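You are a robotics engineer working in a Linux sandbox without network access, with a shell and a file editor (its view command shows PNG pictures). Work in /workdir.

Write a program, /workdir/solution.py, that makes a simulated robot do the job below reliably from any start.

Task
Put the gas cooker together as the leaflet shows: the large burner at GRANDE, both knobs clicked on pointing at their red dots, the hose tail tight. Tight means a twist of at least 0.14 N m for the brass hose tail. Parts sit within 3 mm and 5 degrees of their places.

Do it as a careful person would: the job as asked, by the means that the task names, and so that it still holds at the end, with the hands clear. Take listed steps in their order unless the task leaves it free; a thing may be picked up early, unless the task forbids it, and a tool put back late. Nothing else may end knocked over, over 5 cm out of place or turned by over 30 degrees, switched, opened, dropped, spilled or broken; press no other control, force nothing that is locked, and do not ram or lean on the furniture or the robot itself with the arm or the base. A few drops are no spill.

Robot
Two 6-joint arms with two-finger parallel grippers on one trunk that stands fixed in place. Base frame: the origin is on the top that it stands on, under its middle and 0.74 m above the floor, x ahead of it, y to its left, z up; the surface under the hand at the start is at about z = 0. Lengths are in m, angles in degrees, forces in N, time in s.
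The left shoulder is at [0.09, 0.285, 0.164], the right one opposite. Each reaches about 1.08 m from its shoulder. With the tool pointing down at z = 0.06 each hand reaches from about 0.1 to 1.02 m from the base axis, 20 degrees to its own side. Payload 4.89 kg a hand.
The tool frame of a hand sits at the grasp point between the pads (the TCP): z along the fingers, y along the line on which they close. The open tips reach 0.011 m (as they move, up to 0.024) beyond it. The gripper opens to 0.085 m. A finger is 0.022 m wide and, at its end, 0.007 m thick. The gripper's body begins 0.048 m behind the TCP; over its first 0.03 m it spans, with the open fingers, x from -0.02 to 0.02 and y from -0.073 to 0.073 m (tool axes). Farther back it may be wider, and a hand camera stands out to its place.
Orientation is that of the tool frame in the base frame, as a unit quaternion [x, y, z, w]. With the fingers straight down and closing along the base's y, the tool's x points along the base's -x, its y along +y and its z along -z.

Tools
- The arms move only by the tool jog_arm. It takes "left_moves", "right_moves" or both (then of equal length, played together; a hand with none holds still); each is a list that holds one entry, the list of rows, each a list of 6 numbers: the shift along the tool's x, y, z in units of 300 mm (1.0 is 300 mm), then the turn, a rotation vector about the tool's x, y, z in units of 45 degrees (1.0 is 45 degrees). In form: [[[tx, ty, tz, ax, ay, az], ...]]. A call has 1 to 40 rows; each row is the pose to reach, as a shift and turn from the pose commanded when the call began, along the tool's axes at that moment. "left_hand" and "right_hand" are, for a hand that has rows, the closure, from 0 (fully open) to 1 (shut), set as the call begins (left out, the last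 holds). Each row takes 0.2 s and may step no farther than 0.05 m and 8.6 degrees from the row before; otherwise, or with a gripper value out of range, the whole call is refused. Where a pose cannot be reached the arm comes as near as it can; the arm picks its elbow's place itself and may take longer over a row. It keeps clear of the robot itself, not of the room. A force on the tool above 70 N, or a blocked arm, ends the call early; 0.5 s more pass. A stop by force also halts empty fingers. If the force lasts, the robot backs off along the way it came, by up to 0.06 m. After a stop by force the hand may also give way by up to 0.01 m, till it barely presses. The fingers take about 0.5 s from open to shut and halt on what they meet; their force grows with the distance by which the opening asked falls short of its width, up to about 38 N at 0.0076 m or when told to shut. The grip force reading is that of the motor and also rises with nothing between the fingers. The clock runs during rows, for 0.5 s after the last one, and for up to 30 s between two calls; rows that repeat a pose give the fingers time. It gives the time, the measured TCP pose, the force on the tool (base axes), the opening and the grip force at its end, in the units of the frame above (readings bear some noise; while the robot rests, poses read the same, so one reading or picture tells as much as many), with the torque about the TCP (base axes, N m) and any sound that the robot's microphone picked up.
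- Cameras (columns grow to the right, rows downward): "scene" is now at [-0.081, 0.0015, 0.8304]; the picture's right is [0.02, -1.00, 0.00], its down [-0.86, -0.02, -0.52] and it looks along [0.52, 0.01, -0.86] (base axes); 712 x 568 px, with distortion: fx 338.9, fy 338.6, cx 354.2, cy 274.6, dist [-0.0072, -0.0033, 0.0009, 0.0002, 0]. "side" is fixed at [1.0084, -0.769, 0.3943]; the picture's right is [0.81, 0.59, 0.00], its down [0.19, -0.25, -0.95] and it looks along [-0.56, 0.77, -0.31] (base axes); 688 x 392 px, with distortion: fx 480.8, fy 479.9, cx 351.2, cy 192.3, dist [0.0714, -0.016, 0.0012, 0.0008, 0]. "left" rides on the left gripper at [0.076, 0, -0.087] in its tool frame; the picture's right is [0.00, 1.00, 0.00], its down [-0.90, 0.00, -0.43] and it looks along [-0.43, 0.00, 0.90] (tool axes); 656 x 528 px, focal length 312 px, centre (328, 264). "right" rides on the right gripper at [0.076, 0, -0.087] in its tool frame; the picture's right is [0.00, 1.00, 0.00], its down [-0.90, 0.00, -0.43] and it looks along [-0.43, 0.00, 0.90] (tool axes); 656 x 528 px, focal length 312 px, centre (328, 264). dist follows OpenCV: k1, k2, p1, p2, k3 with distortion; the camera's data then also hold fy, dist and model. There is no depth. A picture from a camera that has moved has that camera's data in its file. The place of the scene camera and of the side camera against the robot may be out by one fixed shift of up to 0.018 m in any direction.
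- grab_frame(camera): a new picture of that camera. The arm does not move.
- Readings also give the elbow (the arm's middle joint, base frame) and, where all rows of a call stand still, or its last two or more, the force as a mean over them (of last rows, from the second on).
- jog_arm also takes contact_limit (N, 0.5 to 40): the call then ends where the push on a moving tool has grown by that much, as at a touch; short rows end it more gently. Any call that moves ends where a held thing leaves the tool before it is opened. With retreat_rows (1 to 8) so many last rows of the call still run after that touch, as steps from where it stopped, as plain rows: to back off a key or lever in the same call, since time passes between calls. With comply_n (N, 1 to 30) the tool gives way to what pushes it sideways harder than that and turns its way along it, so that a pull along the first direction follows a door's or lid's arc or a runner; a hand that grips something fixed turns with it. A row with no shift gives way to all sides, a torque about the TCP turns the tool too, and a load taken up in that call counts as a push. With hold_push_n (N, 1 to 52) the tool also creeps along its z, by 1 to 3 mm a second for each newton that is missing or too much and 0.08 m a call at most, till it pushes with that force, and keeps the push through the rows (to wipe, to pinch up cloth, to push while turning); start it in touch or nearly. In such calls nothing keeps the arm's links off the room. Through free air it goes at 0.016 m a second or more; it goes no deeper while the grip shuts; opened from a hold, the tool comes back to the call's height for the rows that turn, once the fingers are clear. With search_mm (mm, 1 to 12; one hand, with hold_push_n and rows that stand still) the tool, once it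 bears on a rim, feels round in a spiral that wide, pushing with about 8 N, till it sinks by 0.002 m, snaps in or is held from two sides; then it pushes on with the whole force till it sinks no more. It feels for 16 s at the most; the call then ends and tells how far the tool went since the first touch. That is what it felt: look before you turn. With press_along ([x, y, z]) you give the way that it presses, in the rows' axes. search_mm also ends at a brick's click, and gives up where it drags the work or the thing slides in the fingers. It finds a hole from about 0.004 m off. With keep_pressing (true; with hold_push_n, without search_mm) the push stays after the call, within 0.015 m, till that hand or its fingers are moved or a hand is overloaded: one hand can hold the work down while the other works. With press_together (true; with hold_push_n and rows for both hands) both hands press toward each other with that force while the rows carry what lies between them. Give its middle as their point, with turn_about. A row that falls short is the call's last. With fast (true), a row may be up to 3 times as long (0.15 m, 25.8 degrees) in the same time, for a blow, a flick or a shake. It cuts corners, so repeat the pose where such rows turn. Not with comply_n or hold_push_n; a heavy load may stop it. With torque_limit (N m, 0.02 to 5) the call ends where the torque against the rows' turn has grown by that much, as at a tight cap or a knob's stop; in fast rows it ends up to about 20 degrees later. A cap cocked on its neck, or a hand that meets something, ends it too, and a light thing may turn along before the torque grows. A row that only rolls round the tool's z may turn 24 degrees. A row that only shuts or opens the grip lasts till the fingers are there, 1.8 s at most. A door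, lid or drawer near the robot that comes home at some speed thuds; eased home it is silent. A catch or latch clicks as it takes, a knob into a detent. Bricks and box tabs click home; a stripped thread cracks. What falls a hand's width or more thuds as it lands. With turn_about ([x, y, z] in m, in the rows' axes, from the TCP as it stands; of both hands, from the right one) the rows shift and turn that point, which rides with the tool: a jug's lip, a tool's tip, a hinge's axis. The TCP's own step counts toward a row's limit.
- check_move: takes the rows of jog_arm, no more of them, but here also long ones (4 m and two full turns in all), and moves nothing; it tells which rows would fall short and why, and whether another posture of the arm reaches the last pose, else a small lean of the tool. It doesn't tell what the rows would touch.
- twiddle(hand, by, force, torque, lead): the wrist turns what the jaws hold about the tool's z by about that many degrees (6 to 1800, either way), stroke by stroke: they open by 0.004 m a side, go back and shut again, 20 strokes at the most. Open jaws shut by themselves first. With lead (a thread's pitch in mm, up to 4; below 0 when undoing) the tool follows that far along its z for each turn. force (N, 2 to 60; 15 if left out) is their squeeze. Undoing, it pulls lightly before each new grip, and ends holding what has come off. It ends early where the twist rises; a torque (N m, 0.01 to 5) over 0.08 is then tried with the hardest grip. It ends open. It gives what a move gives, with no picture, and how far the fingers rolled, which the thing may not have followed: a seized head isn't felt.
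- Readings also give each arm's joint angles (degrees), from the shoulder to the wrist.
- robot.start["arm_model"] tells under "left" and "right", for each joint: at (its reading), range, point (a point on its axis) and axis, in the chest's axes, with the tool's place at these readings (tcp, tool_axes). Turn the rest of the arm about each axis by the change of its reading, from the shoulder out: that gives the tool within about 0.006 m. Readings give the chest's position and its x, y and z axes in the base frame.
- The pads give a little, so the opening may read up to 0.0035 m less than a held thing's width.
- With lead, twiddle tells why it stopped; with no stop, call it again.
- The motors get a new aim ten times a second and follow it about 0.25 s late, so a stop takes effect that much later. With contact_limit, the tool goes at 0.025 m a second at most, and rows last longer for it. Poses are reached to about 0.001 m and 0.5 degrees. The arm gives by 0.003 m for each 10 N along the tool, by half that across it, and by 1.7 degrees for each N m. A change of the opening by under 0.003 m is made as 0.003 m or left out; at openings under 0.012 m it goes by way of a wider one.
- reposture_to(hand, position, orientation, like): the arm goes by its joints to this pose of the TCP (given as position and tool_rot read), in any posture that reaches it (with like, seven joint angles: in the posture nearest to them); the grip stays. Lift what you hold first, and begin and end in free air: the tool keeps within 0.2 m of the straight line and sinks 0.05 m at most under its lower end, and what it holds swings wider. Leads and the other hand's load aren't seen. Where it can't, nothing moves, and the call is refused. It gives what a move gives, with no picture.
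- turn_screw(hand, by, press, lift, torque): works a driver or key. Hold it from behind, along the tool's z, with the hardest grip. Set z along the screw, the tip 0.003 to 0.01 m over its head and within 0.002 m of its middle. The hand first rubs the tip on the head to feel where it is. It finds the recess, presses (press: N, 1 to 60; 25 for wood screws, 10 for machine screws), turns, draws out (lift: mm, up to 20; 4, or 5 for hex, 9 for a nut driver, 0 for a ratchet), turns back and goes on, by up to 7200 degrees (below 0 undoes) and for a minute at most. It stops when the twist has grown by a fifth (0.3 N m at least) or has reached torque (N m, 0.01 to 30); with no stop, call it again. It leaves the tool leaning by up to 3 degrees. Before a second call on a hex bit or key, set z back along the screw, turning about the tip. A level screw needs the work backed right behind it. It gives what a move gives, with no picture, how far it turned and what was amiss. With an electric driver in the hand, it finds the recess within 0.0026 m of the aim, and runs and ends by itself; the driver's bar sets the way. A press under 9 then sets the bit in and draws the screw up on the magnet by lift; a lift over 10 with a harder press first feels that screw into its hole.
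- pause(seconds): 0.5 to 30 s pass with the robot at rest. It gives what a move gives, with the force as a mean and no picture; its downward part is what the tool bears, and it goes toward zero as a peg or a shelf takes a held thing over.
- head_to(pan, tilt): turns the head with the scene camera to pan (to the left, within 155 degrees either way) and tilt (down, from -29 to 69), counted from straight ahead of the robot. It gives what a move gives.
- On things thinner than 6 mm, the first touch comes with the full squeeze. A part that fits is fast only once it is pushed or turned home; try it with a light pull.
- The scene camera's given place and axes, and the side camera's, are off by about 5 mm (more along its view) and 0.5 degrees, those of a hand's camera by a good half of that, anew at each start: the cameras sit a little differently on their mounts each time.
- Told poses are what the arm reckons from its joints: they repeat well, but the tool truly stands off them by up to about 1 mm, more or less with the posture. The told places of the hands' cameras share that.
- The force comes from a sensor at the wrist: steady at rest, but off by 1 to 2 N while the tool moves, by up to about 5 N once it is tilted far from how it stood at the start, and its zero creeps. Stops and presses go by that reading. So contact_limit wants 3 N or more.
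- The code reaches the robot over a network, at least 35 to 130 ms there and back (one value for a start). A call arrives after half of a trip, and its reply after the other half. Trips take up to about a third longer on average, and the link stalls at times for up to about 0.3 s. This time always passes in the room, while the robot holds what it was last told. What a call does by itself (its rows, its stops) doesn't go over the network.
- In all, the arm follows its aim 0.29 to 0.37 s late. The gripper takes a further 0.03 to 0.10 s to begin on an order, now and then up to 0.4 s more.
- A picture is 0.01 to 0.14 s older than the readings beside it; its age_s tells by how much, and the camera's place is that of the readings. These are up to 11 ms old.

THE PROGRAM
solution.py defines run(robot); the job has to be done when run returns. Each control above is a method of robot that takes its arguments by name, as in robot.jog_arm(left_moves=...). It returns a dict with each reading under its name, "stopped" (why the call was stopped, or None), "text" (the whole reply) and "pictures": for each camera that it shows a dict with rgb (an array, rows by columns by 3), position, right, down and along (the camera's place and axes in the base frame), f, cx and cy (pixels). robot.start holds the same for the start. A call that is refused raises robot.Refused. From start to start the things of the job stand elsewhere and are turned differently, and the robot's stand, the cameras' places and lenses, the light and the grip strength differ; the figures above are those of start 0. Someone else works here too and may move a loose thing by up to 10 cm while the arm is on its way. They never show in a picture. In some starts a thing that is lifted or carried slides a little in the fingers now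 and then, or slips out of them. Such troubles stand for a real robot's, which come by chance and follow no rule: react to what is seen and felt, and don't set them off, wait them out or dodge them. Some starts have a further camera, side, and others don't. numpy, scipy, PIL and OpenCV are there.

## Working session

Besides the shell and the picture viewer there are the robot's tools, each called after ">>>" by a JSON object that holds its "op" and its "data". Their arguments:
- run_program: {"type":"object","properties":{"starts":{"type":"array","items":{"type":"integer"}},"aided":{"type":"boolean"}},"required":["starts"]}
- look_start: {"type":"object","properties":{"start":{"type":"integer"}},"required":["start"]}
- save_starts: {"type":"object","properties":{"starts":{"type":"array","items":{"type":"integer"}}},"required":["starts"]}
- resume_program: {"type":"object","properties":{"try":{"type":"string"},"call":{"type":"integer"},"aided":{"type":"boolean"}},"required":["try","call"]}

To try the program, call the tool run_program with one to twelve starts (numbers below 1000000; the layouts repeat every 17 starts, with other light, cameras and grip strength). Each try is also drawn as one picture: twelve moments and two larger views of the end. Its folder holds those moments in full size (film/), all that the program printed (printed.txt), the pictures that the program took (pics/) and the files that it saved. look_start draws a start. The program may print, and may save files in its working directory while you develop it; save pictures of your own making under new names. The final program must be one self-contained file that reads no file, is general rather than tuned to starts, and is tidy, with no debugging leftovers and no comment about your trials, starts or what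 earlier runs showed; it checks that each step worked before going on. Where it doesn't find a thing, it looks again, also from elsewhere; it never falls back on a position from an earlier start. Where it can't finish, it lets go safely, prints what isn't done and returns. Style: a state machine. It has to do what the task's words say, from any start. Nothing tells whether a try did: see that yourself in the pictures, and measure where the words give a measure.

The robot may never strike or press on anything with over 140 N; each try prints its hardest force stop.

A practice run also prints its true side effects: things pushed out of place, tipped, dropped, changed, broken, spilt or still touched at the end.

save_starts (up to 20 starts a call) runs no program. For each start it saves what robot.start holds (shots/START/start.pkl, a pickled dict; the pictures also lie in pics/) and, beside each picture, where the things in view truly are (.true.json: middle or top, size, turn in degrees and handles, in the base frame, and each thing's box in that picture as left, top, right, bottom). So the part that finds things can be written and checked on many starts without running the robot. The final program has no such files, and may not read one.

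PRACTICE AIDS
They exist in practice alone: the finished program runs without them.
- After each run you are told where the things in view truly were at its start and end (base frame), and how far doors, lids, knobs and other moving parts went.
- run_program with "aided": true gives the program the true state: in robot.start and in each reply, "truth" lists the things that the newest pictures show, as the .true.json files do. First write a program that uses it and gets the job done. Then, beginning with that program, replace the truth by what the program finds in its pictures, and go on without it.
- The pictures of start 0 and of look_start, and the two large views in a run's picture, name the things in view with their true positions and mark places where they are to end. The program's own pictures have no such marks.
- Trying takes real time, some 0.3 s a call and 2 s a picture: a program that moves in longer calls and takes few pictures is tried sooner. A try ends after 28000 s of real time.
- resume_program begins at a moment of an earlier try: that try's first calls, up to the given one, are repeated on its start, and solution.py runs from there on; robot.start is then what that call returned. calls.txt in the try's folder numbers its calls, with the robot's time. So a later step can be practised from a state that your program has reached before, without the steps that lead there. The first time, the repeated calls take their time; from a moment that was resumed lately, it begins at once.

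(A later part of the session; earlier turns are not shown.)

>>> {"op": "run_program", "data": {"starts": [0,1,2,3,4,5,6,7,8,9,10,11]}}

```text
start 0: the program ran to its end; ended at 22 s after 15 calls; force stops 0; side effects: none; picture: runs/010_start0/film.png
truly, at the start (base frame, m): gas cooker body middle [0.502, -0.023, 0.04], turned 93.0 degrees; steel drip dish middle [0.573, -0.389, 0.01], turned 93.0 degrees; large burner head middle [0.535, -0.276, 0.017], turned 93.0 degrees; large brass flame ring middle [0.453, -0.28, 0.012], turned 93.0 degrees; large black burner cap middle [0.258, -0.308, 0.007], turned -151.0 degrees; black pan support middle [0.422, -0.401, 0.031], turned 93.0 degrees; steel drip dish middle [0.557, 0.34, 0.01], turned 90.0 degrees; small burner head middle [0.504, 0.243, 0.016], turned -57.0 degrees; small brass flame ring middle [0.443, 0.225, 0.012], turned 90.0 degrees; small black burner cap middle [0.302, 0.229, 0.009], turned 156.0 degrees; black pan support middle [0.405, 0.344, 0.031], turned 90.0 degrees; black cooker knob middle [0.615, -0.266, 0.015], turned 73.0 degrees; black cooker knob middle [0.605, 0.22, 0.015], turned 110.0 degrees; brass hose tail middle [0.627, 0.278, 0.023], turned 90.0 degrees; small burner tray middle [0.485, 0.3, 0.007], turned 90.0 degrees; gas cooker leaflet middle [0.182, -0.032, 0.133], turned 85.0 degrees
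truly, at the end (base frame, m): gas cooker body middle [0.502, -0.023, 0.04], turned 93.0 degrees; steel drip dish middle [0.573, -0.389, 0.01], turned 93.0 degrees; large burner head middle [0.535, -0.276, 0.017], turned 93.0 degrees; large brass flame ring middle [0.453, -0.28, 0.012], turned 93.0 degrees; large black burner cap middle [0.258, -0.308, 0.007], turned -151.0 degrees; black pan support middle [0.422, -0.401, 0.031], turned 93.0 degrees; steel drip dish middle [0.557, 0.34, 0.01], turned 90.0 degrees; small burner head middle [0.504, 0.243, 0.016], turned -57.0 degrees; small brass flame ring middle [0.443, 0.225, 0.012], turned 90.0 degrees; small black burner cap middle [0.302, 0.229, 0.009], turned 156.0 degrees; black pan support middle [0.405, 0.344, 0.031], turned 90.0 degrees; black cooker knob middle [0.615, -0.266, 0.015], turned 73.0 degrees; black cooker knob middle [0.605, 0.22, 0.015], turned 110.0 degrees; brass hose tail middle [0.627, 0.278, 0.023], turned 90.0 degrees; large burner tray middle [0.499, -0.353, 0.007], turned 93.0 degrees; small burner tray middle [0.485, 0.3, 0.007], turned 90.0 degrees

start 1: the program ran to its end; ended at 21 s after 15 calls; force stops 0; side effects: none; picture: runs/010_start1/film.png
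truly, at the start (base frame, m): gas cooker body middle [0.5, -0.044, 0.04], turned 89.0 degrees; steel drip dish middle [0.541, -0.385, 0.01], turned 81.0 degrees; large burner head middle [0.525, -0.285, 0.017], turned 90.0 degrees; large brass flame ring middle [0.443, -0.285, 0.012], turned 90.0 degrees; large black burner cap middle [0.251, -0.292, 0.007], turned 142.0 degrees; black pan support middle [0.405, -0.404, 0.031], turned 90.0 degrees; steel drip dish middle [0.563, 0.326, 0.01], turned 91.0 degrees; small burner head middle [0.51, 0.183, 0.016], turned -101.0 degrees; small brass flame ring middle [0.452, 0.208, 0.012], turned 91.0 degrees; small black burner cap middle [0.35, 0.209, 0.013], turned 75.0 degrees; black pan support middle [0.411, 0.326, 0.031], turned 91.0 degrees; black cooker knob middle [0.605, -0.28, 0.015], turned 70.0 degrees; black cooker knob middle [0.614, 0.207, 0.015], turned 111.0 degrees; brass hose tail middle [0.635, 0.266, 0.023], turned 91.0 degrees; small burner tray middle [0.493, 0.284, 0.007], turned 91.0 degrees; gas cooker leaflet middle [0.177, -0.012, 0.133], turned 87.0 degrees
truly, at the end (base frame, m): gas cooker body middle [0.5, -0.044, 0.04], turned 89.0 degrees; steel drip dish middle [0.541, -0.385, 0.01], turned 81.0 degrees; large burner head middle [0.525, -0.285, 0.017], turned 90.0 degrees; large brass flame ring middle [0.443, -0.285, 0.012], turned 90.0 degrees; large black burner cap middle [0.251, -0.292, 0.007], turned 142.0 degrees; black pan support middle [0.405, -0.404, 0.031], turned 90.0 degrees; steel drip dish middle [0.563, 0.326, 0.01], turned 91.0 degrees; small burner head middle [0.51, 0.183, 0.016], turned -101.0 degrees; small brass flame ring middle [0.452, 0.208, 0.012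], turned 91.0 degrees; small black burner cap middle [0.35, 0.209, 0.013], turned 75.0 degrees; black pan support middle [0.411, 0.326, 0.031], turned 91.0 degrees; black cooker knob middle [0.605, -0.28, 0.015], turned 70.0 degrees; black cooker knob middle [0.614, 0.207, 0.015], turned 111.0 degrees; brass hose tail middle [0.635, 0.266, 0.023], turned 91.0 degrees; large burner tray middle [0.485, -0.36, 0.007], turned 90.0 degrees; small burner tray middle [0.493, 0.284, 0.007], turned 91.0 degrees

start 2: the program ran to its end; ended at 23 s after 15 calls; force stops 0; side effects: cooker leaflet is still touched; picture: runs/010_start2/film.png
truly, at the start (base frame, m): gas cooker body middle [0.468, -0.04, 0.04], turned 92.0 degrees; steel drip dish middle [0.569, -0.417, 0.01], turned 58.0 degrees; large burner head middle [0.525, -0.285, 0.017], turned 90.0 degrees; large brass flame ring middle [0.443, -0.285, 0.012], turned 90.0 degrees; large black burner cap middle [0.363, -0.285, 0.012], turned 90.0 degrees; black pan support middle [0.405, -0.404, 0.031], turned 90.0 degrees; steel drip dish middle [0.557, 0.34, 0.01], turned 90.0 degrees; small burner head middle [0.545, 0.234, 0.016], turned -155.0 degrees; small brass flame ring middle [0.42, 0.246, 0.012], turned -171.0 degrees; small black burner cap middle [0.334, 0.225, 0.013], turned -10.0 degrees; black pan support middle [0.405, 0.344, 0.031], turned 90.0 degrees; black cooker knob middle [0.605, -0.28, 0.015], turned 70.0 degrees; black cooker knob middle [0.605, 0.22, 0.015], turned 110.0 degrees; brass hose tail middle [0.627, 0.278, 0.023], turned 90.0 degrees; small burner tray middle [0.485, 0.3, 0.007], turned 90.0 degrees; large burner tray middle [0.485, -0.36, 0.007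], turned 90.0 degrees
truly, at the end (base frame, m): gas cooker body middle [0.468, -0.04, 0.04], turned 92.0 degrees; steel drip dish middle [0.569, -0.417, 0.01], turned 58.0 degrees; large burner head middle [0.525, -0.285, 0.017], turned 90.0 degrees; large brass flame ring middle [0.443, -0.285, 0.012], turned 90.0 degrees; large black burner cap middle [0.363, -0.285, 0.012], turned 90.0 degrees; black pan support middle [0.405, -0.404, 0.031], turned 90.0 degrees; steel drip dish middle [0.557, 0.34, 0.01], turned 90.0 degrees; small burner head middle [0.545, 0.234, 0.016], turned -155.0 degrees; small brass flame ring middle [0.42, 0.246, 0.012], turned -171.0 degrees; small black burner cap middle [0.334, 0.225, 0.013], turned -10.0 degrees; black pan support middle [0.405, 0.344, 0.031], turned 90.0 degrees; black cooker knob middle [0.605, -0.28, 0.015], turned 70.0 degrees; black cooker knob middle [0.605, 0.22, 0.015], turned 110.0 degrees; brass hose tail middle [0.627, 0.278, 0.023], turned 90.0 degrees; large burner tray middle [0.485, -0.36, 0.007], turned 90.0 degrees; small burner tray middle [0.485, 0.3, 0.007], turned 90.0 degrees

start 3: the program ran to its end; ended at 22 s after 15 calls; force stops 0; side effects: cooker leaflet is still touched; picture: runs/010_start3/film.png
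truly, at the start (base frame, m): gas cooker body middle [0.457, -0.033, 0.04], turned -85.0 degrees; steel drip dish middle [0.557, -0.4, 0.01], turned 90.0 degrees; large burner head middle [0.525, -0.285, 0.017], turned 90.0 degrees; large brass flame ring middle [0.443, -0.285, 0.012], turned 90.0 degrees; large black burner cap middle [0.363, -0.285, 0.012], turned 90.0 degrees; black pan support middle [0.405, -0.404, 0.031], turned 90.0 degrees; steel drip dish middle [0.557, 0.34, 0.01], turned 90.0 degrees; small burner head middle [0.501, 0.199, 0.016], turned -8.0 degrees; small brass flame ring middle [0.443, 0.225, 0.012], turned 90.0 degrees; small black burner cap middle [0.306, 0.255, 0.009], turned -87.0 degrees; black pan support middle [0.405, 0.344, 0.031], turned 90.0 degrees; black cooker knob middle [0.605, -0.28, 0.015], turned 70.0 degrees; black cooker knob middle [0.605, 0.22, 0.015], turned 110.0 degrees; brass hose tail middle [0.627, 0.278, 0.023], turned 90.0 degrees; small burner tray middle [0.485, 0.3, 0.007], turned 90.0 degrees; large burner tray middle [0.485, -0.36, 0.007], turned 90.0 degrees
truly, at the end (base frame, m): gas cooker body middle [0.457, -0.033, 0.04], turned -85.0 degrees; steel drip dish middle [0.557, -0.4, 0.01], turned 90.0 degrees; large burner head middle [0.525, -0.285, 0.017], turned 90.0 degrees; large brass flame ring middle [0.443, -0.285, 0.012], turned 90.0 degrees; large black burner cap middle [0.363, -0.285, 0.012], turned 90.0 degrees; black pan support middle [0.405, -0.404, 0.031], turned 90.0 degrees; steel drip dish middle [0.557, 0.34, 0.01], turned 90.0 degrees; small burner head middle [0.501, 0.199, 0.016], turned -8.0 degrees; small brass flame ring middle [0.443, 0.225, 0.012], turned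 90.0 degrees; small black burner cap middle [0.306, 0.255, 0.009], turned -87.0 degrees; black pan support middle [0.405, 0.344, 0.031], turned 90.0 degrees; black cooker knob middle [0.605, -0.28, 0.015], turned 70.0 degrees; black cooker knob middle [0.605, 0.22, 0.015], turned 110.0 degrees; brass hose tail middle [0.627, 0.278, 0.023], turned 90.0 degrees; large burner tray middle [0.485, -0.36, 0.007], turned 90.0 degrees; small burner tray middle [0.485, 0.3, 0.007], turned 90.0 degrees

start 4: the program ran to its end; ended at 21 s after 15 calls; force stops 0; side effects: none; picture: runs/010_start4/film.png
truly, at the start (base frame, m): gas cooker body middle [0.508, -0.081, 0.04], turned 3.0 degrees; steel drip dish middle [0.562, -0.497, 0.01], turned 91.0 degrees; large burner head middle [0.527, -0.383, 0.017], turned 91.0 degrees; large brass flame ring middle [0.446, -0.385, 0.012], turned 91.0 degrees; large black burner cap middle [0.247, -0.429, 0.007], turned 43.0 degrees; black pan support middle [0.41, -0.505, 0.031], turned 91.0 degrees; steel drip dish middle [0.568, 0.233, 0.01], turned 91.0 degrees; small burner head middle [0.538, 0.118, 0.017], turned 91.0 degrees; small brass flame ring middle [0.456, 0.116, 0.012], turned 91.0 degrees; small black burner cap middle [0.279, 0.139, 0.007], turned 23.0 degrees; black pan support middle [0.416, 0.235, 0.031], turned 91.0 degrees; black cooker knob middle [0.607, -0.376, 0.015], turned 71.0 degrees; black cooker knob middle [0.618, 0.114, 0.015], turned 111.0 degrees; brass hose tail middle [0.639, 0.172, 0.023], turned 91.0 degrees; small burner tray middle [0.496, 0.192, 0.007], turned 91.0 degrees; large burner tray middle [0.489, -0.459, 0.007], turned 91.0 degrees
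truly, at the end (base frame, m): gas cooker body middle [0.508, -0.081, 0.04], turned 3.0 degrees; steel drip dish middle [0.562, -0.497, 0.01], turned 91.0 degrees; large burner head middle [0.527, -0.383, 0.017], turned 91.0 degrees; large brass flame ring middle [0.446, -0.385, 0.012], turned 91.0 degrees; large black burner cap middle [0.247, -0.429, 0.007], turned 43.0 degrees; black pan support middle [0.41, -0.505, 0.031], turned 91.0 degrees; steel drip dish middle [0.568, 0.233, 0.01], turned 91.0 degrees; small burner head middle [0.538, 0.118, 0.017], turned 91.0 degrees; small brass flame ring middle [0.456, 0.116, 0.012], turned 91.0 degrees; small black burner cap middle [0.279, 0.139, 0.007], turned 23.0 degrees; black pan support middle [0.416, 0.235, 0.031], turned 91.0 degrees; black cooker knob middle [0.607, -0.376, 0.015], turned 71.0 degrees; black cooker knob middle [0.618, 0.114, 0.015], turned 111.0 degrees; brass hose tail middle [0.639, 0.172, 0.023], turned 91.0 degrees; large burner tray middle [0.489, -0.459, 0.007], turned 91.0 degrees; small burner tray middle [0.496, 0.192, 0.007], turned 91.0 degrees

start 5: the program ran to its end; ended at 21 s after 15 calls; force stops 0; side effects: none; picture: runs/010_start5/film.png
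truly, at the start (base frame, m): gas cooker body middle [0.466, -0.024, 0.04], turned 87.0 degrees; steel drip dish middle [0.557, -0.4, 0.01], turned 90.0 degrees; large burner head middle [0.525, -0.285, 0.017], turned 90.0 degrees; large brass flame ring middle [0.423, -0.288, 0.012], turned -99.0 degrees; large black burner cap middle [0.303, -0.296, 0.01], turned 108.0 degrees; black pan support middle [0.405, -0.404, 0.031], turned 90.0 degrees; steel drip dish middle [0.557, 0.34, 0.01], turned 90.0 degrees; small burner head middle [0.525, 0.225, 0.017], turned 90.0 degrees; small brass flame ring middle [0.443, 0.225, 0.012], turned 90.0 degrees; small black burner cap middle [0.363, 0.225, 0.012], turned 90.0 degrees; black pan support middle [0.405, 0.344, 0.031], turned 90.0 degrees; black cooker knob middle [0.605, -0.28, 0.015], turned 70.0 degrees; black cooker knob middle [0.605, 0.22, 0.015], turned 110.0 degrees; brass hose tail middle [0.627, 0.278, 0.023], turned 90.0 degrees; small burner tray middle [0.485, 0.3, 0.007], turned 90.0 degrees; large burner tray middle [0.485, -0.36, 0.007], turned 90.0 degrees
truly, at the end (base frame, m): gas cooker body middle [0.466, -0.024, 0.04], turned 87.0 degrees; steel drip dish middle [0.557, -0.4, 0.01], turned 90.0 degrees; large burner head middle [0.525, -0.285, 0.017], turned 90.0 degrees; large brass flame ring middle [0.423, -0.288, 0.012], turned -99.0 degrees; large black burner cap middle [0.303, -0.296, 0.01], turned 108.0 degrees; black pan support middle [0.405, -0.404, 0.031], turned 90.0 degrees; steel drip dish middle [0.557, 0.34, 0.01], turned 90.0 degrees; small burner head middle [0.525, 0.225, 0.017], turned 90.0 degrees; small brass flame ring middle [0.443, 0.225, 0.012], turned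 90.0 degrees; small black burner cap middle [0.363, 0.225, 0.012], turned 90.0 degrees; black pan support middle [0.405, 0.344, 0.031], turned 90.0 degrees; black cooker knob middle [0.605, -0.28, 0.015], turned 70.0 degrees; black cooker knob middle [0.605, 0.22, 0.015], turned 110.0 degrees; brass hose tail middle [0.627, 0.278, 0.023], turned 90.0 degrees; large burner tray middle [0.485, -0.36, 0.007], turned 90.0 degrees; small burner tray middle [0.485, 0.3, 0.007], turned 90.0 degrees

start 6: the program ran to its end; ended at 22 s after 15 calls; force stops 0; side effects: none; picture: runs/010_start6/film.png
truly, at the start (base frame, m): gas cooker body middle [0.506, -0.077, 0.04], turned 177.0 degrees; steel drip dish middle [0.557, -0.4, 0.01], turned 90.0 degrees; large burner head middle [0.525, -0.285, 0.017], turned 90.0 degrees; large brass flame ring middle [0.443, -0.285, 0.012], turned 90.0 degrees; large black burner cap middle [0.363, -0.285, 0.012], turned 90.0 degrees; black pan support middle [0.405, -0.404, 0.031], turned 90.0 degrees; steel drip dish middle [0.557, 0.34, 0.01], turned 90.0 degrees; small burner head middle [0.488, 0.228, 0.016], turned -31.0 degrees; small brass flame ring middle [0.504, 0.162, 0.008], turned -176.0 degrees; small black burner cap middle [0.344, 0.205, 0.013], turned 85.0 degrees; black pan support middle [0.405, 0.344, 0.031], turned 90.0 degrees; black cooker knob middle [0.605, -0.28, 0.015], turned 70.0 degrees; black cooker knob middle [0.605, 0.22, 0.015], turned 110.0 degrees; brass hose tail middle [0.627, 0.278, 0.023], turned 90.0 degrees; small burner tray middle [0.485, 0.3, 0.007], turned 90.0 degrees; large burner tray middle [0.485, -0.36, 0.007], turned 90.0 degrees
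truly, at the end (base frame, m): gas cooker body middle [0.506, -0.077, 0.04], turned 177.0 degrees; steel drip dish middle [0.557, -0.4, 0.01], turned 90.0 degrees; large burner head middle [0.525, -0.285, 0.017], turned 90.0 degrees; large brass flame ring middle [0.443, -0.285, 0.012], turned 90.0 degrees; large black burner cap middle [0.363, -0.285, 0.012], turned 90.0 degrees; black pan support middle [0.405, -0.404, 0.031], turned 90.0 degrees; steel drip dish middle [0.557, 0.34, 0.01], turned 90.0 degrees; small burner head middle [0.488, 0.228, 0.016], turned -31.0 degrees; small brass flame ring middle [0.504, 0.162, 0.008], turned -176.0 degrees; small black burner cap middle [0.344, 0.205, 0.013], turned 85.0 degrees; black pan support middle [0.405, 0.344, 0.031], turned 90.0 degrees; black cooker knob middle [0.605, -0.28, 0.015], turned 70.0 degrees; black cooker knob middle [0.605, 0.22, 0.015], turned 110.0 degrees; brass hose tail middle [0.627, 0.278, 0.023], turned 90.0 degrees; large burner tray middle [0.485, -0.36, 0.007], turned 90.0 degrees; small burner tray middle [0.485, 0.3, 0.007], turned 90.0 degrees

start 7: the program ran to its end; ended at 22 s after 15 calls; force stops 0; side effects: cooker leaflet is still touched; picture: runs/010_start7/film.png
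truly, at the start (base frame, m): gas cooker body middle [0.461, -0.044, 0.04], turned 88.0 degrees; steel drip dish middle [0.557, -0.4, 0.01], turned 90.0 degrees; large burner head middle [0.525, -0.285, 0.017], turned 90.0 degrees; large brass flame ring middle [0.443, -0.285, 0.012], turned 90.0 degrees; large black burner cap middle [0.301, -0.322, 0.01], turned -96.0 degrees; black pan support middle [0.405, -0.404, 0.031], turned 90.0 degrees; steel drip dish middle [0.563, 0.342, 0.01], turned 91.0 degrees; small burner head middle [0.531, 0.204, 0.017], turned 44.0 degrees; small brass flame ring middle [0.459, 0.233, 0.012], turned -75.0 degrees; small black burner cap middle [0.386, 0.24, 0.011], turned -63.0 degrees; black pan support middle [0.411, 0.342, 0.031], turned 91.0 degrees; black cooker knob middle [0.605, -0.28, 0.015], turned 70.0 degrees; black cooker knob middle [0.614, 0.223, 0.015], turned 111.0 degrees; brass hose tail middle [0.635, 0.281, 0.023], turned 91.0 degrees; small burner tray middle [0.492, 0.3, 0.007], turned 91.0 degrees; large burner tray middle [0.485, -0.36, 0.007], turned 90.0 degrees
truly, at the end (base frame, m): gas cooker body middle [0.461, -0.044, 0.04], turned 88.0 degrees; steel drip dish middle [0.557, -0.4, 0.01], turned 90.0 degrees; large burner head middle [0.525, -0.285, 0.017], turned 90.0 degrees; large brass flame ring middle [0.443, -0.285, 0.012], turned 90.0 degrees; large black burner cap middle [0.301, -0.322, 0.01], turned -96.0 degrees; black pan support middle [0.405, -0.404, 0.031], turned 90.0 degrees; steel drip dish middle [0.563, 0.342, 0.01], turned 91.0 degrees; small burner head middle [0.531, 0.204, 0.017], turned 44.0 degrees; small brass flame ring middle [0.459, 0.233, 0.012], turned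 -75.0 degrees; small black burner cap middle [0.386, 0.24, 0.011], turned -63.0 degrees; black pan support middle [0.411, 0.342, 0.031], turned 91.0 degrees; black cooker knob middle [0.605, -0.28, 0.015], turned 70.0 degrees; black cooker knob middle [0.614, 0.223, 0.015], turned 111.0 degrees; brass hose tail middle [0.635, 0.281, 0.023], turned 91.0 degrees; large burner tray middle [0.485, -0.36, 0.007], turned 90.0 degrees; small burner tray middle [0.492, 0.3, 0.007], turned 91.0 degrees

start 8: the program ran to its end; ended at 22 s after 15 calls; force stops 0; side effects: cooker leaflet is still touched; picture: runs/010_start8/film.png
truly, at the start (base frame, m): gas cooker body middle [0.509, -0.026, 0.04], turned 94.0 degrees; steel drip dish middle [0.557, -0.4, 0.01], turned 90.0 degrees; large burner head middle [0.525, -0.285, 0.017], turned 90.0 degrees; large brass flame ring middle [0.443, -0.285, 0.012], turned 90.0 degrees; large black burner cap middle [0.259, -0.308, 0.007], turned 70.0 degrees; black pan support middle [0.405, -0.404, 0.031], turned 90.0 degrees; steel drip dish middle [0.557, 0.34, 0.01], turned 90.0 degrees; small burner head middle [0.525, 0.225, 0.017], turned 90.0 degrees; small brass flame ring middle [0.423, 0.244, 0.012], turned 151.0 degrees; small black burner cap middle [0.344, 0.21, 0.011], turned -13.0 degrees; black pan support middle [0.405, 0.344, 0.031], turned 90.0 degrees; black cooker knob middle [0.605, -0.28, 0.015], turned 70.0 degrees; black cooker knob middle [0.605, 0.22, 0.015], turned 110.0 degrees; brass hose tail middle [0.627, 0.278, 0.023], turned 90.0 degrees; small burner tray middle [0.485, 0.3, 0.007], turned 90.0 degrees; large burner tray middle [0.485, -0.36, 0.007], turned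 90.0 degrees
truly, at the end (base frame, m): gas cooker body middle [0.509, -0.026, 0.04], turned 94.0 degrees; steel drip dish middle [0.557, -0.4, 0.01], turned 90.0 degrees; large burner head middle [0.525, -0.285, 0.017], turned 90.0 degrees; large brass flame ring middle [0.443, -0.285, 0.012], turned 90.0 degrees; large black burner cap middle [0.259, -0.308, 0.007], turned 70.0 degrees; black pan support middle [0.405, -0.404, 0.031], turned 90.0 degrees; steel drip dish middle [0.557, 0.34, 0.01], turned 90.0 degrees; small burner head middle [0.525, 0.225, 0.017], turned 90.0 degrees; small brass flame ring middle [0.423, 0.244, 0.012], turned 151.0 degrees; small black burner cap middle [0.344, 0.21, 0.011], turned -13.0 degrees; black pan support middle [0.405, 0.344, 0.031], turned 90.0 degrees; black cooker knob middle [0.605, -0.28, 0.015], turned 70.0 degrees; black cooker knob middle [0.605, 0.22, 0.015], turned 110.0 degrees; brass hose tail middle [0.627, 0.278, 0.023], turned 90.0 degrees; large burner tray middle [0.485, -0.36, 0.007], turned 90.0 degrees; small burner tray middle [0.485, 0.3, 0.007], turned 90.0 degrees

start 9: the program ran to its end; ended at 22 s after 15 calls; force stops 0; side effects: none; picture: runs/010_start9/film.png
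truly, at the start (base frame, m): gas cooker body middle [0.471, -0.023, 0.04], turned 93.0 degrees; steel drip dish middle [0.554, -0.402, 0.01], turned 88.0 degrees; large burner head middle [0.526, -0.286, 0.017], turned 88.0 degrees; large brass flame ring middle [0.444, -0.284, 0.012], turned 88.0 degrees; large black burner cap middle [0.364, -0.281, 0.012], turned 88.0 degrees; black pan support middle [0.402, -0.402, 0.031], turned 88.0 degrees; steel drip dish middle [0.557, 0.34, 0.01], turned 90.0 degrees; small burner head middle [0.525, 0.225, 0.017], turned 90.0 degrees; small brass flame ring middle [0.443, 0.225, 0.012], turned 90.0 degrees; small black burner cap middle [0.274, 0.259, 0.007], turned 158.0 degrees; black pan support middle [0.405, 0.344, 0.031], turned 90.0 degrees; black cooker knob middle [0.606, -0.284, 0.015], turned 68.0 degrees; black cooker knob middle [0.605, 0.22, 0.015], turned 110.0 degrees; brass hose tail middle [0.627, 0.278, 0.023], turned 90.0 degrees; small burner tray middle [0.485, 0.3, 0.007], turned 90.0 degrees; gas cooker leaflet middle [0.195, -0.007, 0.133], turned 90.0 degrees
truly, at the end (base frame, m): gas cooker body middle [0.471, -0.023, 0.04], turned 93.0 degrees; steel drip dish middle [0.554, -0.402, 0.01], turned 88.0 degrees; large burner head middle [0.526, -0.286, 0.017], turned 88.0 degrees; large brass flame ring middle [0.444, -0.284, 0.012], turned 88.0 degrees; large black burner cap middle [0.364, -0.281, 0.012], turned 88.0 degrees; black pan support middle [0.402, -0.402, 0.031], turned 88.0 degrees; steel drip dish middle [0.557, 0.34, 0.01], turned 90.0 degrees; small burner head middle [0.525, 0.225, 0.017], turned 90.0 degrees; small brass flame ring middle [0.443, 0.225, 0.012],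 turned 90.0 degrees; small black burner cap middle [0.274, 0.259, 0.007], turned 158.0 degrees; black pan support middle [0.405, 0.344, 0.031], turned 90.0 degrees; black cooker knob middle [0.606, -0.284, 0.015], turned 68.0 degrees; black cooker knob middle [0.605, 0.22, 0.015], turned 110.0 degrees; brass hose tail middle [0.627, 0.278, 0.023], turned 90.0 degrees; large burner tray middle [0.484, -0.36, 0.007], turned 88.0 degrees; small burner tray middle [0.485, 0.3, 0.007], turned 90.0 degrees

start 10: the program ran to its end; ended at 22 s after 15 calls; force stops 0; side effects: none; picture: runs/010_start10/film.png
truly, at the start (base frame, m): gas cooker body middle [0.498, -0.078, 0.04], turned 94.0 degrees; steel drip dish middle [0.557, -0.45, 0.01], turned 90.0 degrees; large burner head middle [0.525, -0.335, 0.017], turned 90.0 degrees; large brass flame ring middle [0.443, -0.335, 0.012], turned 90.0 degrees; large black burner cap middle [0.363, -0.335, 0.012], turned 90.0 degrees; black pan support middle [0.405, -0.454, 0.031], turned 90.0 degrees; steel drip dish middle [0.557, 0.29, 0.01], turned 90.0 degrees; small burner head middle [0.525, 0.175, 0.017], turned 90.0 degrees; small brass flame ring middle [0.471, 0.156, 0.013], turned 180.0 degrees; small black burner cap middle [0.306, 0.169, 0.009], turned 12.0 degrees; black pan support middle [0.405, 0.294, 0.031], turned 90.0 degrees; black cooker knob middle [0.605, -0.33, 0.015], turned 70.0 degrees; black cooker knob middle [0.605, 0.17, 0.015], turned 110.0 degrees; brass hose tail middle [0.627, 0.228, 0.023], turned 90.0 degrees; small burner tray middle [0.485, 0.25, 0.007], turned 90.0 degrees; large burner tray middle [0.485, -0.41, 0.007], turned 90.0 degrees
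truly, at the end (base frame, m): gas cooker body middle [0.498, -0.078, 0.04], turned 94.0 degrees; steel drip dish middle [0.557, -0.45, 0.01], turned 90.0 degrees; large burner head middle [0.525, -0.335, 0.017], turned 90.0 degrees; large brass flame ring middle [0.443, -0.335, 0.012], turned 90.0 degrees; large black burner cap middle [0.363, -0.335, 0.012], turned 90.0 degrees; black pan support middle [0.405, -0.454, 0.031], turned 90.0 degrees; steel drip dish middle [0.557, 0.29, 0.01], turned 90.0 degrees; small burner head middle [0.525, 0.175, 0.017], turned 90.0 degrees; small brass flame ring middle [0.471, 0.156, 0.013], turned 180.0 degrees; small black burner cap middle [0.306, 0.169, 0.009], turned 12.0 degrees; black pan support middle [0.405, 0.294, 0.031], turned 90.0 degrees; black cooker knob middle [0.605, -0.33, 0.015], turned 70.0 degrees; black cooker knob middle [0.605, 0.17, 0.015], turned 110.0 degrees; brass hose tail middle [0.627, 0.228, 0.023], turned 90.0 degrees; large burner tray middle [0.485, -0.41, 0.007], turned 90.0 degrees; small burner tray middle [0.485, 0.25, 0.007], turned 90.0 degrees

start 11: the program ran to its end; ended at 22 s after 15 calls; force stops 0; side effects: none; picture: runs/010_start11/film.png
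truly, at the start (base frame, m): gas cooker body middle [0.461, -0.019, 0.04], turned 92.0 degrees; steel drip dish middle [0.557, -0.4, 0.01], turned 90.0 degrees; large burner head middle [0.525, -0.285, 0.017], turned 90.0 degrees; large brass flame ring middle [0.443, -0.285, 0.012], turned 90.0 degrees; large black burner cap middle [0.257, -0.303, 0.007], turned -81.0 degrees; black pan support middle [0.405, -0.404, 0.031], turned 90.0 degrees; steel drip dish middle [0.557, 0.34, 0.01], turned 90.0 degrees; small burner head middle [0.525, 0.225, 0.017], turned 90.0 degrees; small brass flame ring middle [0.452, 0.234, 0.012], turned -175.0 degrees; small black burner cap middle [0.363, 0.225, 0.012], turned 90.0 degrees; black pan support middle [0.405, 0.344, 0.031], turned 90.0 degrees; black cooker knob middle [0.605, -0.28, 0.015], turned 70.0 degrees; black cooker knob middle [0.605, 0.22, 0.015], turned 110.0 degrees; brass hose tail middle [0.627, 0.278, 0.023], turned 90.0 degrees; small burner tray middle [0.485, 0.3, 0.007], turned 90.0 degrees; large burner tray middle [0.485, -0.36, 0.007], turned 90.0 degrees
truly, at the end (base frame, m): gas cooker body middle [0.461, -0.019, 0.04], turned 92.0 degrees; steel drip dish middle [0.557, -0.4, 0.01], turned 90.0 degrees; large burner head middle [0.525, -0.285, 0.017], turned 90.0 degrees; large brass flame ring middle [0.443, -0.285, 0.012], turned 90.0 degrees; large black burner cap middle [0.257, -0.303, 0.007], turned -81.0 degrees; black pan support middle [0.405, -0.404, 0.031], turned 90.0 degrees; steel drip dish middle [0.557, 0.34, 0.01], turned 90.0 degrees; small burner head middle [0.525, 0.225, 0.017], turned 90.0 degrees; small brass flame ring middle [0.452, 0.234, 0.012], turned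 -175.0 degrees; small black burner cap middle [0.363, 0.225, 0.012], turned 90.0 degrees; black pan support middle [0.405, 0.344, 0.031], turned 90.0 degrees; black cooker knob middle [0.605, -0.28, 0.015], turned 70.0 degrees; black cooker knob middle [0.605, 0.22, 0.015], turned 110.0 degrees; brass hose tail middle [0.627, 0.278, 0.023], turned 90.0 degrees; large burner tray middle [0.485, -0.36, 0.007], turned 90.0 degrees; small burner tray middle [0.485, 0.3, 0.007], turned 90.0 degrees
```

```bash
cd /workdir && ls && cat tools.py && cat explib.py && cat vis0.py && cat kin0.py && cat solution.py
```

```text
ba0.py
cal0R.npy
explib.py
kin0.py
parts0.pkl
parts1.pkl
parts2.pkl
pics
runs
rz.py
shots
solution.py
start0
tools.py
view
vis0.py
import json, pickle, glob, numpy as np, cv2
def montage(imgs, cols, path, scale=1.0):
    h=max(i.shape[0] for i in imgs); w=max(i.shape[1] for i in imgs)
    rows=(len(imgs)+cols-1)//cols
    M=np.zeros((rows*h,cols*w,3),np.uint8)
    for k,i in enumerate(imgs):
        M[k//cols*h:k//cols*h+i.shape[0],k%cols*w:k%cols*w+i.shape[1]]=i
    if scale!=1: M=cv2.resize(M,None,fx=scale,fy=scale,interpolation=cv2.INTER_CUBIC if scale>1 else cv2.INTER_AREA)
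    cv2.imwrite(path,M)
import numpy as np, cv2, pickle
from scipy.spatial.transform import Rotation as Rot
np.set_printoptions(precision=4,suppress=True,linewidth=200)
CAM_P=np.array([0.076,0,-0.087]); 
def down(yaw=0,tilt=0,roll=0):
    R0=np.array([[-1,0,0],[0,1,0],[0,0,-1.]])
    return Rot.from_euler('z',yaw,degrees=True).as_matrix()@R0@Rot.from_euler('y',tilt,degrees=True).as_matrix()@Rot.from_euler('x',roll,degrees=True).as_matrix()
def tip(w): return 0.011+np.sqrt(0.0568**2-(0.037-(0.085-w)/2)**2)-0.0431
class Bot:
    def __init__(s,robot):
        s.r=robot; s.last=robot.start; s.cmd={h:s.pose(h) for h in ('left','right')}; s.shots=[]
    def pose(s,h): return np.array(s.last[h+'_position']),Rot.from_quat(s.last[h+'_tool_rot']).as_matrix()
    def sync(s,h): s.cmd[h]=s.pose(h)
    def err(s,h):
        p,R=s.pose(h); return 'err',((p-s.cmd[h][0])*1000).round(1),Rot.from_matrix(R@s.cmd[h][1].T).as_rotvec(degrees=True).round(2)
    def move(s,h,p=None,R=None,grip=None,step=0.04,astep=8,hold=0,**kw):
        p0,R0=s.cmd[h]
        if R is None: R=R0
        if p is None: p=p0
        d=R0.T@(np.array(p)-p0); rv=Rot.from_matrix(R0.T@R).as_rotvec(degrees=True)
        n=int(max(1,np.ceil(np.linalg.norm(d)/step),np.ceil(np.linalg.norm(rv)/astep)))
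        rows=[list(d*k/n/0.3)+list(rv*k/n/45) for k in range(1,n+1)]
        rows+=[rows[-1]]*hold
        a={h+'_moves':[rows]}
        if grip is not None: a[h+'_hand']=1-grip/0.085
        s.last=s.r.jog_arm(**a,**kw); s.cmd[h]=(np.array(p,float),R)
        if s.last['stopped'] or 'out of reach' in s.last['text']:
            print('STOP',s.last['stopped'],[l for l in s.last['text'].split('\n') if 'reach' in l]); s.sync(h)
        return s.last
    def pause(s,t=0.5): s.last=s.r.pause(seconds=t); return s.last
    def state(s,h): 
        r=s.last; return r[h+'_position'],'F',r[h+'_force'],'T',r[h+'_wrist_torque'],'w',r[h+'_width'],r[h+'_grip_force'],[l for l in r['text'].split('\n') if not l.startswith(('left_','right_','chest','head pan','t:'))]
    def snap(s,h,tag=''):
        r=s.r.grab_frame(camera=h); pic=r['pictures'][h]
        s.shots.append(dict(pic=pic,hand=h,tag=tag,read={k:v for k,v in s.last.items() if k!='pictures'},keys=list(r)))
        return pic
    def look(s,h,target,dist,yaw=0,tilt=0,roll=0,tag=''):
        R=down(yaw,tilt,roll); al=R@np.array([-0.43,0,0.903])
        p=np.array(target)-al*dist-R@CAM_P
        s.move(h,p,R,hold=2)
        return s.snap(h,tag)
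    def save(s): pickle.dump(s.shots,open('shots.pkl','wb'))
import numpy as np, cv2, pickle, json
from scipy.spatial.transform import Rotation as Rot
from scipy.ndimage import map_coordinates
from scipy.optimize import least_squares
np.set_printoptions(precision=4,suppress=True,linewidth=200)
from tools import montage
class V:
    def __init__(s,pic,corr=np.zeros(6)):
        s.pic=pic; s.rgb=pic['rgb']; s.f=pic['f']; s.c=np.array([pic['cx'],pic['cy']])
        R=np.array([pic['right'],pic['down'],pic['along']],float).T
        u,_,vt=np.linalg.svd(R); s.R0=u@vt; s.p0=np.array(pic['position'],float); s.set(corr)
        s.img=s.rgb.astype(np.float32)
    def set(s,c):
        s.R=s.R0@Rot.from_rotvec(c[3:]).as_matrix(); s.p=s.p0+s.R0@c[:3]
    def proj(s,P):
        q=(np.asarray(P)-s.p)@s.R; return q[...,:2]/q[...,2:]*s.f+s.c
    def back(s,uv,z):
        d=s.R@np.r_[(np.array(uv)-s.c)/s.f,1]; return s.p+d*(z-s.p[2])/d[2]
    def ortho(s,c,yaw,half,res,z):
        a=np.arange(-half[0],half[0],res); b=np.arange(half[1],-half[1],-res)
        A,B=np.meshgrid(a,b); cs,sn=np.cos(np.radians(yaw)),np.sin(np.radians(yaw))
        P=np.stack([c[0]+A*cs-B*sn,c[1]+A*sn+B*cs,A*0+z],-1); uv=s.proj(P).astype(np.float32)
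        return cv2.remap(s.rgb,uv[...,0],uv[...,1],cv2.INTER_CUBIC)
def loadpic(f):
    d=json.load(open(f[:-4]+'.json')); d['rgb']=cv2.imread(f)[:,:,::-1].copy(); return d
def circ(r,z,c=(0,0),n=60,a0=0,a1=360):
    t=np.radians(np.linspace(a0,a1,n,endpoint=False)); return np.stack([c[0]+r*np.cos(t),c[1]+r*np.sin(t),z+0*t],1),np.stack([-np.sin(t),np.cos(t),0*t],1)
def line(a,b,n=30):
    a=np.array(a,float);b=np.array(b,float); t=np.linspace(0,1,n)[:,None]; return a+(b-a)*t,np.tile((b-a)/np.linalg.norm(b-a),(n,1))
def measure(v,P,T,L,pol=0):
    u=v.proj(P); t=v.proj(P+1e-4*T)-u; t/=np.linalg.norm(t,axis=1,keepdims=True); n=np.stack([-t[:,1],t[:,0]],1)
    s=np.arange(-L-1,L+1.01,0.5); q=(u[:,None]+n[:,None]*s[None,:,None]).astype(np.float32)
    pr=sum(cv2.remap(v.img,(q[...,0]+k*t[:,None,0]).astype(np.float32),(q[...,1]+k*t[:,None,1]).astype(np.float32),cv2.INTER_CUBIC,borderMode=cv2.BORDER_REPLICATE) for k in(-1,0,1))/3
    d=pr[:,2:]-pr[:,:-2]; g=np.linalg.norm(d,axis=2); s=s[1:-1]
    if pol: g=g*(np.sign(d.sum(2))==pol)
    pk=(g[:,1:-1]>=g[:,2:])&(g[:,1:-1]>g[:,:-2])
    k=np.argmax(pk*np.sqrt(g[:,1:-1])*np.exp(-0.5*(s[1:-1]/L)**2*2),1)+1; i=np.arange(len(k))
    a,b,c=g[i,k-1],g[i,k],g[i,k+1]; off=s[k]+0.25*(a-c)/np.minimum(a-2*b+c,-1e-3)
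    ok=pk[i,k-1]&(b>8)&(u[:,0]>5)&(u[:,0]<650)&(u[:,1]>5)&(u[:,1]<522)&~((u[:,1]>305)&((u[:,0]<232)|(u[:,0]>428)))&(u[:,1]<460)
    return u+n*off[:,None],n,ok
def crop(v,P,half,sc,curves=(),col=(0,255,0)):
    u=v.proj(P); M=np.array([[sc,0,(half-u[0])*sc],[0,sc,(half-u[1])*sc]])
    im=cv2.warpAffine(v.rgb[:,:,::-1],M,(int(2*half*sc),)*2,flags=cv2.INTER_CUBIC)
    for C in curves:
        for q in v.proj(C): cv2.circle(im,tuple(np.round((M@np.r_[q,1])*16).astype(int)),12,col,-1,cv2.LINE_AA,4)
    return im
import pickle, numpy as np
from scipy.spatial.transform import Rotation as Rot
np.set_printoptions(precision=4,suppress=True,linewidth=200)
d=pickle.load(open('shots/0/start.pkl','rb'))
for h in('left','right'):
    m=d['arm_model'][h]; q=np.array([0,0,0,0,0,90,0.])
    P=np.array(m['point']+[m['tcp']]); A=np.array(m['axis']); T=np.array(m['tool_axes']).T
    for j in range(7):
        if j==2: continue
        R=Rot.from_rotvec(A[j]*np.radians(q[j]-m['at'][j])).as_matrix()
        P[j+1:]=(P[j+1:]-P[j])@R.T+P[j]; A[j+1:]=A[j+1:]@R.T; T=R@T
    print(h); print(np.c_[P[:7],A]); print(P[7]); print(T)
import numpy as np, cv2, pickle
from scipy.spatial.transform import Rotation as Rot
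np.set_printoptions(precision=4,suppress=True,linewidth=200)
CAM_P=np.array([0.076,0,-0.087]); 
def down(yaw=0,tilt=0,roll=0):
    R0=np.array([[-1,0,0],[0,1,0],[0,0,-1.]])
    return Rot.from_euler('z',yaw,degrees=True).as_matrix()@R0@Rot.from_euler('y',tilt,degrees=True).as_matrix()@Rot.from_euler('x',roll,degrees=True).as_matrix()
def tip(w): return 0.011+np.sqrt(0.0568**2-(0.037-(0.085-w)/2)**2)-0.0431
class Bot:
    def __init__(s,robot):
        s.r=robot; s.last=robot.start; s.cmd={h:s.pose(h) for h in ('left','right')}; s.shots=[]
    def pose(s,h): return np.array(s.last[h+'_position']),Rot.from_quat(s.last[h+'_tool_rot']).as_matrix()
    def sync(s,h): s.cmd[h]=s.pose(h)
    def err(s,h):
        p,R=s.pose(h); return 'err',((p-s.cmd[h][0])*1000).round(1),Rot.from_matrix(R@s.cmd[h][1].T).as_rotvec(degrees=True).round(2)
    def move(s,h,p=None,R=None,grip=None,step=0.04,astep=8,hold=0,**kw):
        p0,R0=s.cmd[h]
        if R is None: R=R0
        if p is None: p=p0
        d=R0.T@(np.array(p)-p0); rv=Rot.from_matrix(R0.T@R).as_rotvec(degrees=True)
        n=int(max(1,np.ceil(np.linalg.norm(d)/step),np.ceil(np.linalg.norm(rv)/astep)))
        rows=[list(d*k/n/0.3)+list(rv*k/n/45) for k in range(1,n+1)]
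        rows+=[rows[-1]]*hold
        a={h+'_moves':[rows]}
        if grip is not None: a[h+'_hand']=1-grip/0.085
        s.last=s.r.jog_arm(**a,**kw); s.cmd[h]=(np.array(p,float),R)
        if s.last['stopped'] or 'out of reach' in s.last['text']:
            print('STOP',s.last['stopped'],[l for l in s.last['text'].split('\n') if 'reach' in l]); s.sync(h)
        return s.last
    def pause(s,t=0.5): s.last=s.r.pause(seconds=t); return s.last
    def state(s,h): 
        r=s.last; return r[h+'_position'],'F',r[h+'_force'],'T',r[h+'_wrist_torque'],'w',r[h+'_width'],r[h+'_grip_force'],[l for l in r['text'].split('\n') if not l.startswith(('left_','right_','chest','head pan','t:'))]
    def snap(s,h,tag=''):
        r=s.r.grab_frame(camera=h); pic=r['pictures'][h]
        s.shots.append(dict(pic=pic,hand=h,tag=tag,read={k:v for k,v in s.last.items() if k!='pictures'},keys=list(r)))
        return pic
    def look(s,h,target,dist,yaw=0,tilt=0,roll=0,tag=''):
        R=down(yaw,tilt,roll); al=R@np.array([-0.43,0,0.903])
        p=np.array(target)-al*dist-R@CAM_P
        s.move(h,p,R,hold=2)
        return s.snap(h,tag)
    def save(s): pickle.dump(s.shots,open('shots.pkl','wb'))
def run(robot):
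    b=Bot(robot)
    def view(h,c,tilt,tag):
        b.sync(h); R=down(0,tilt); b.move(h,np.array(c)-R@CAM_P,R,hold=2); b.snap(h,tag)
    b.move('left',[0.5,0.5,0.33],down(0))
    for h,s in(('right',-1),('left',1)):
        view(h,(0.47,0.03*s,0.52),15,'mid'); view(h,(0.52,0.33*s,0.42),10,'far'); view(h,(0.36,0.36*s,0.42),15,'near')
        b.move(h,[0.5,0.5*s,0.33],down(0))
    b.save()
```

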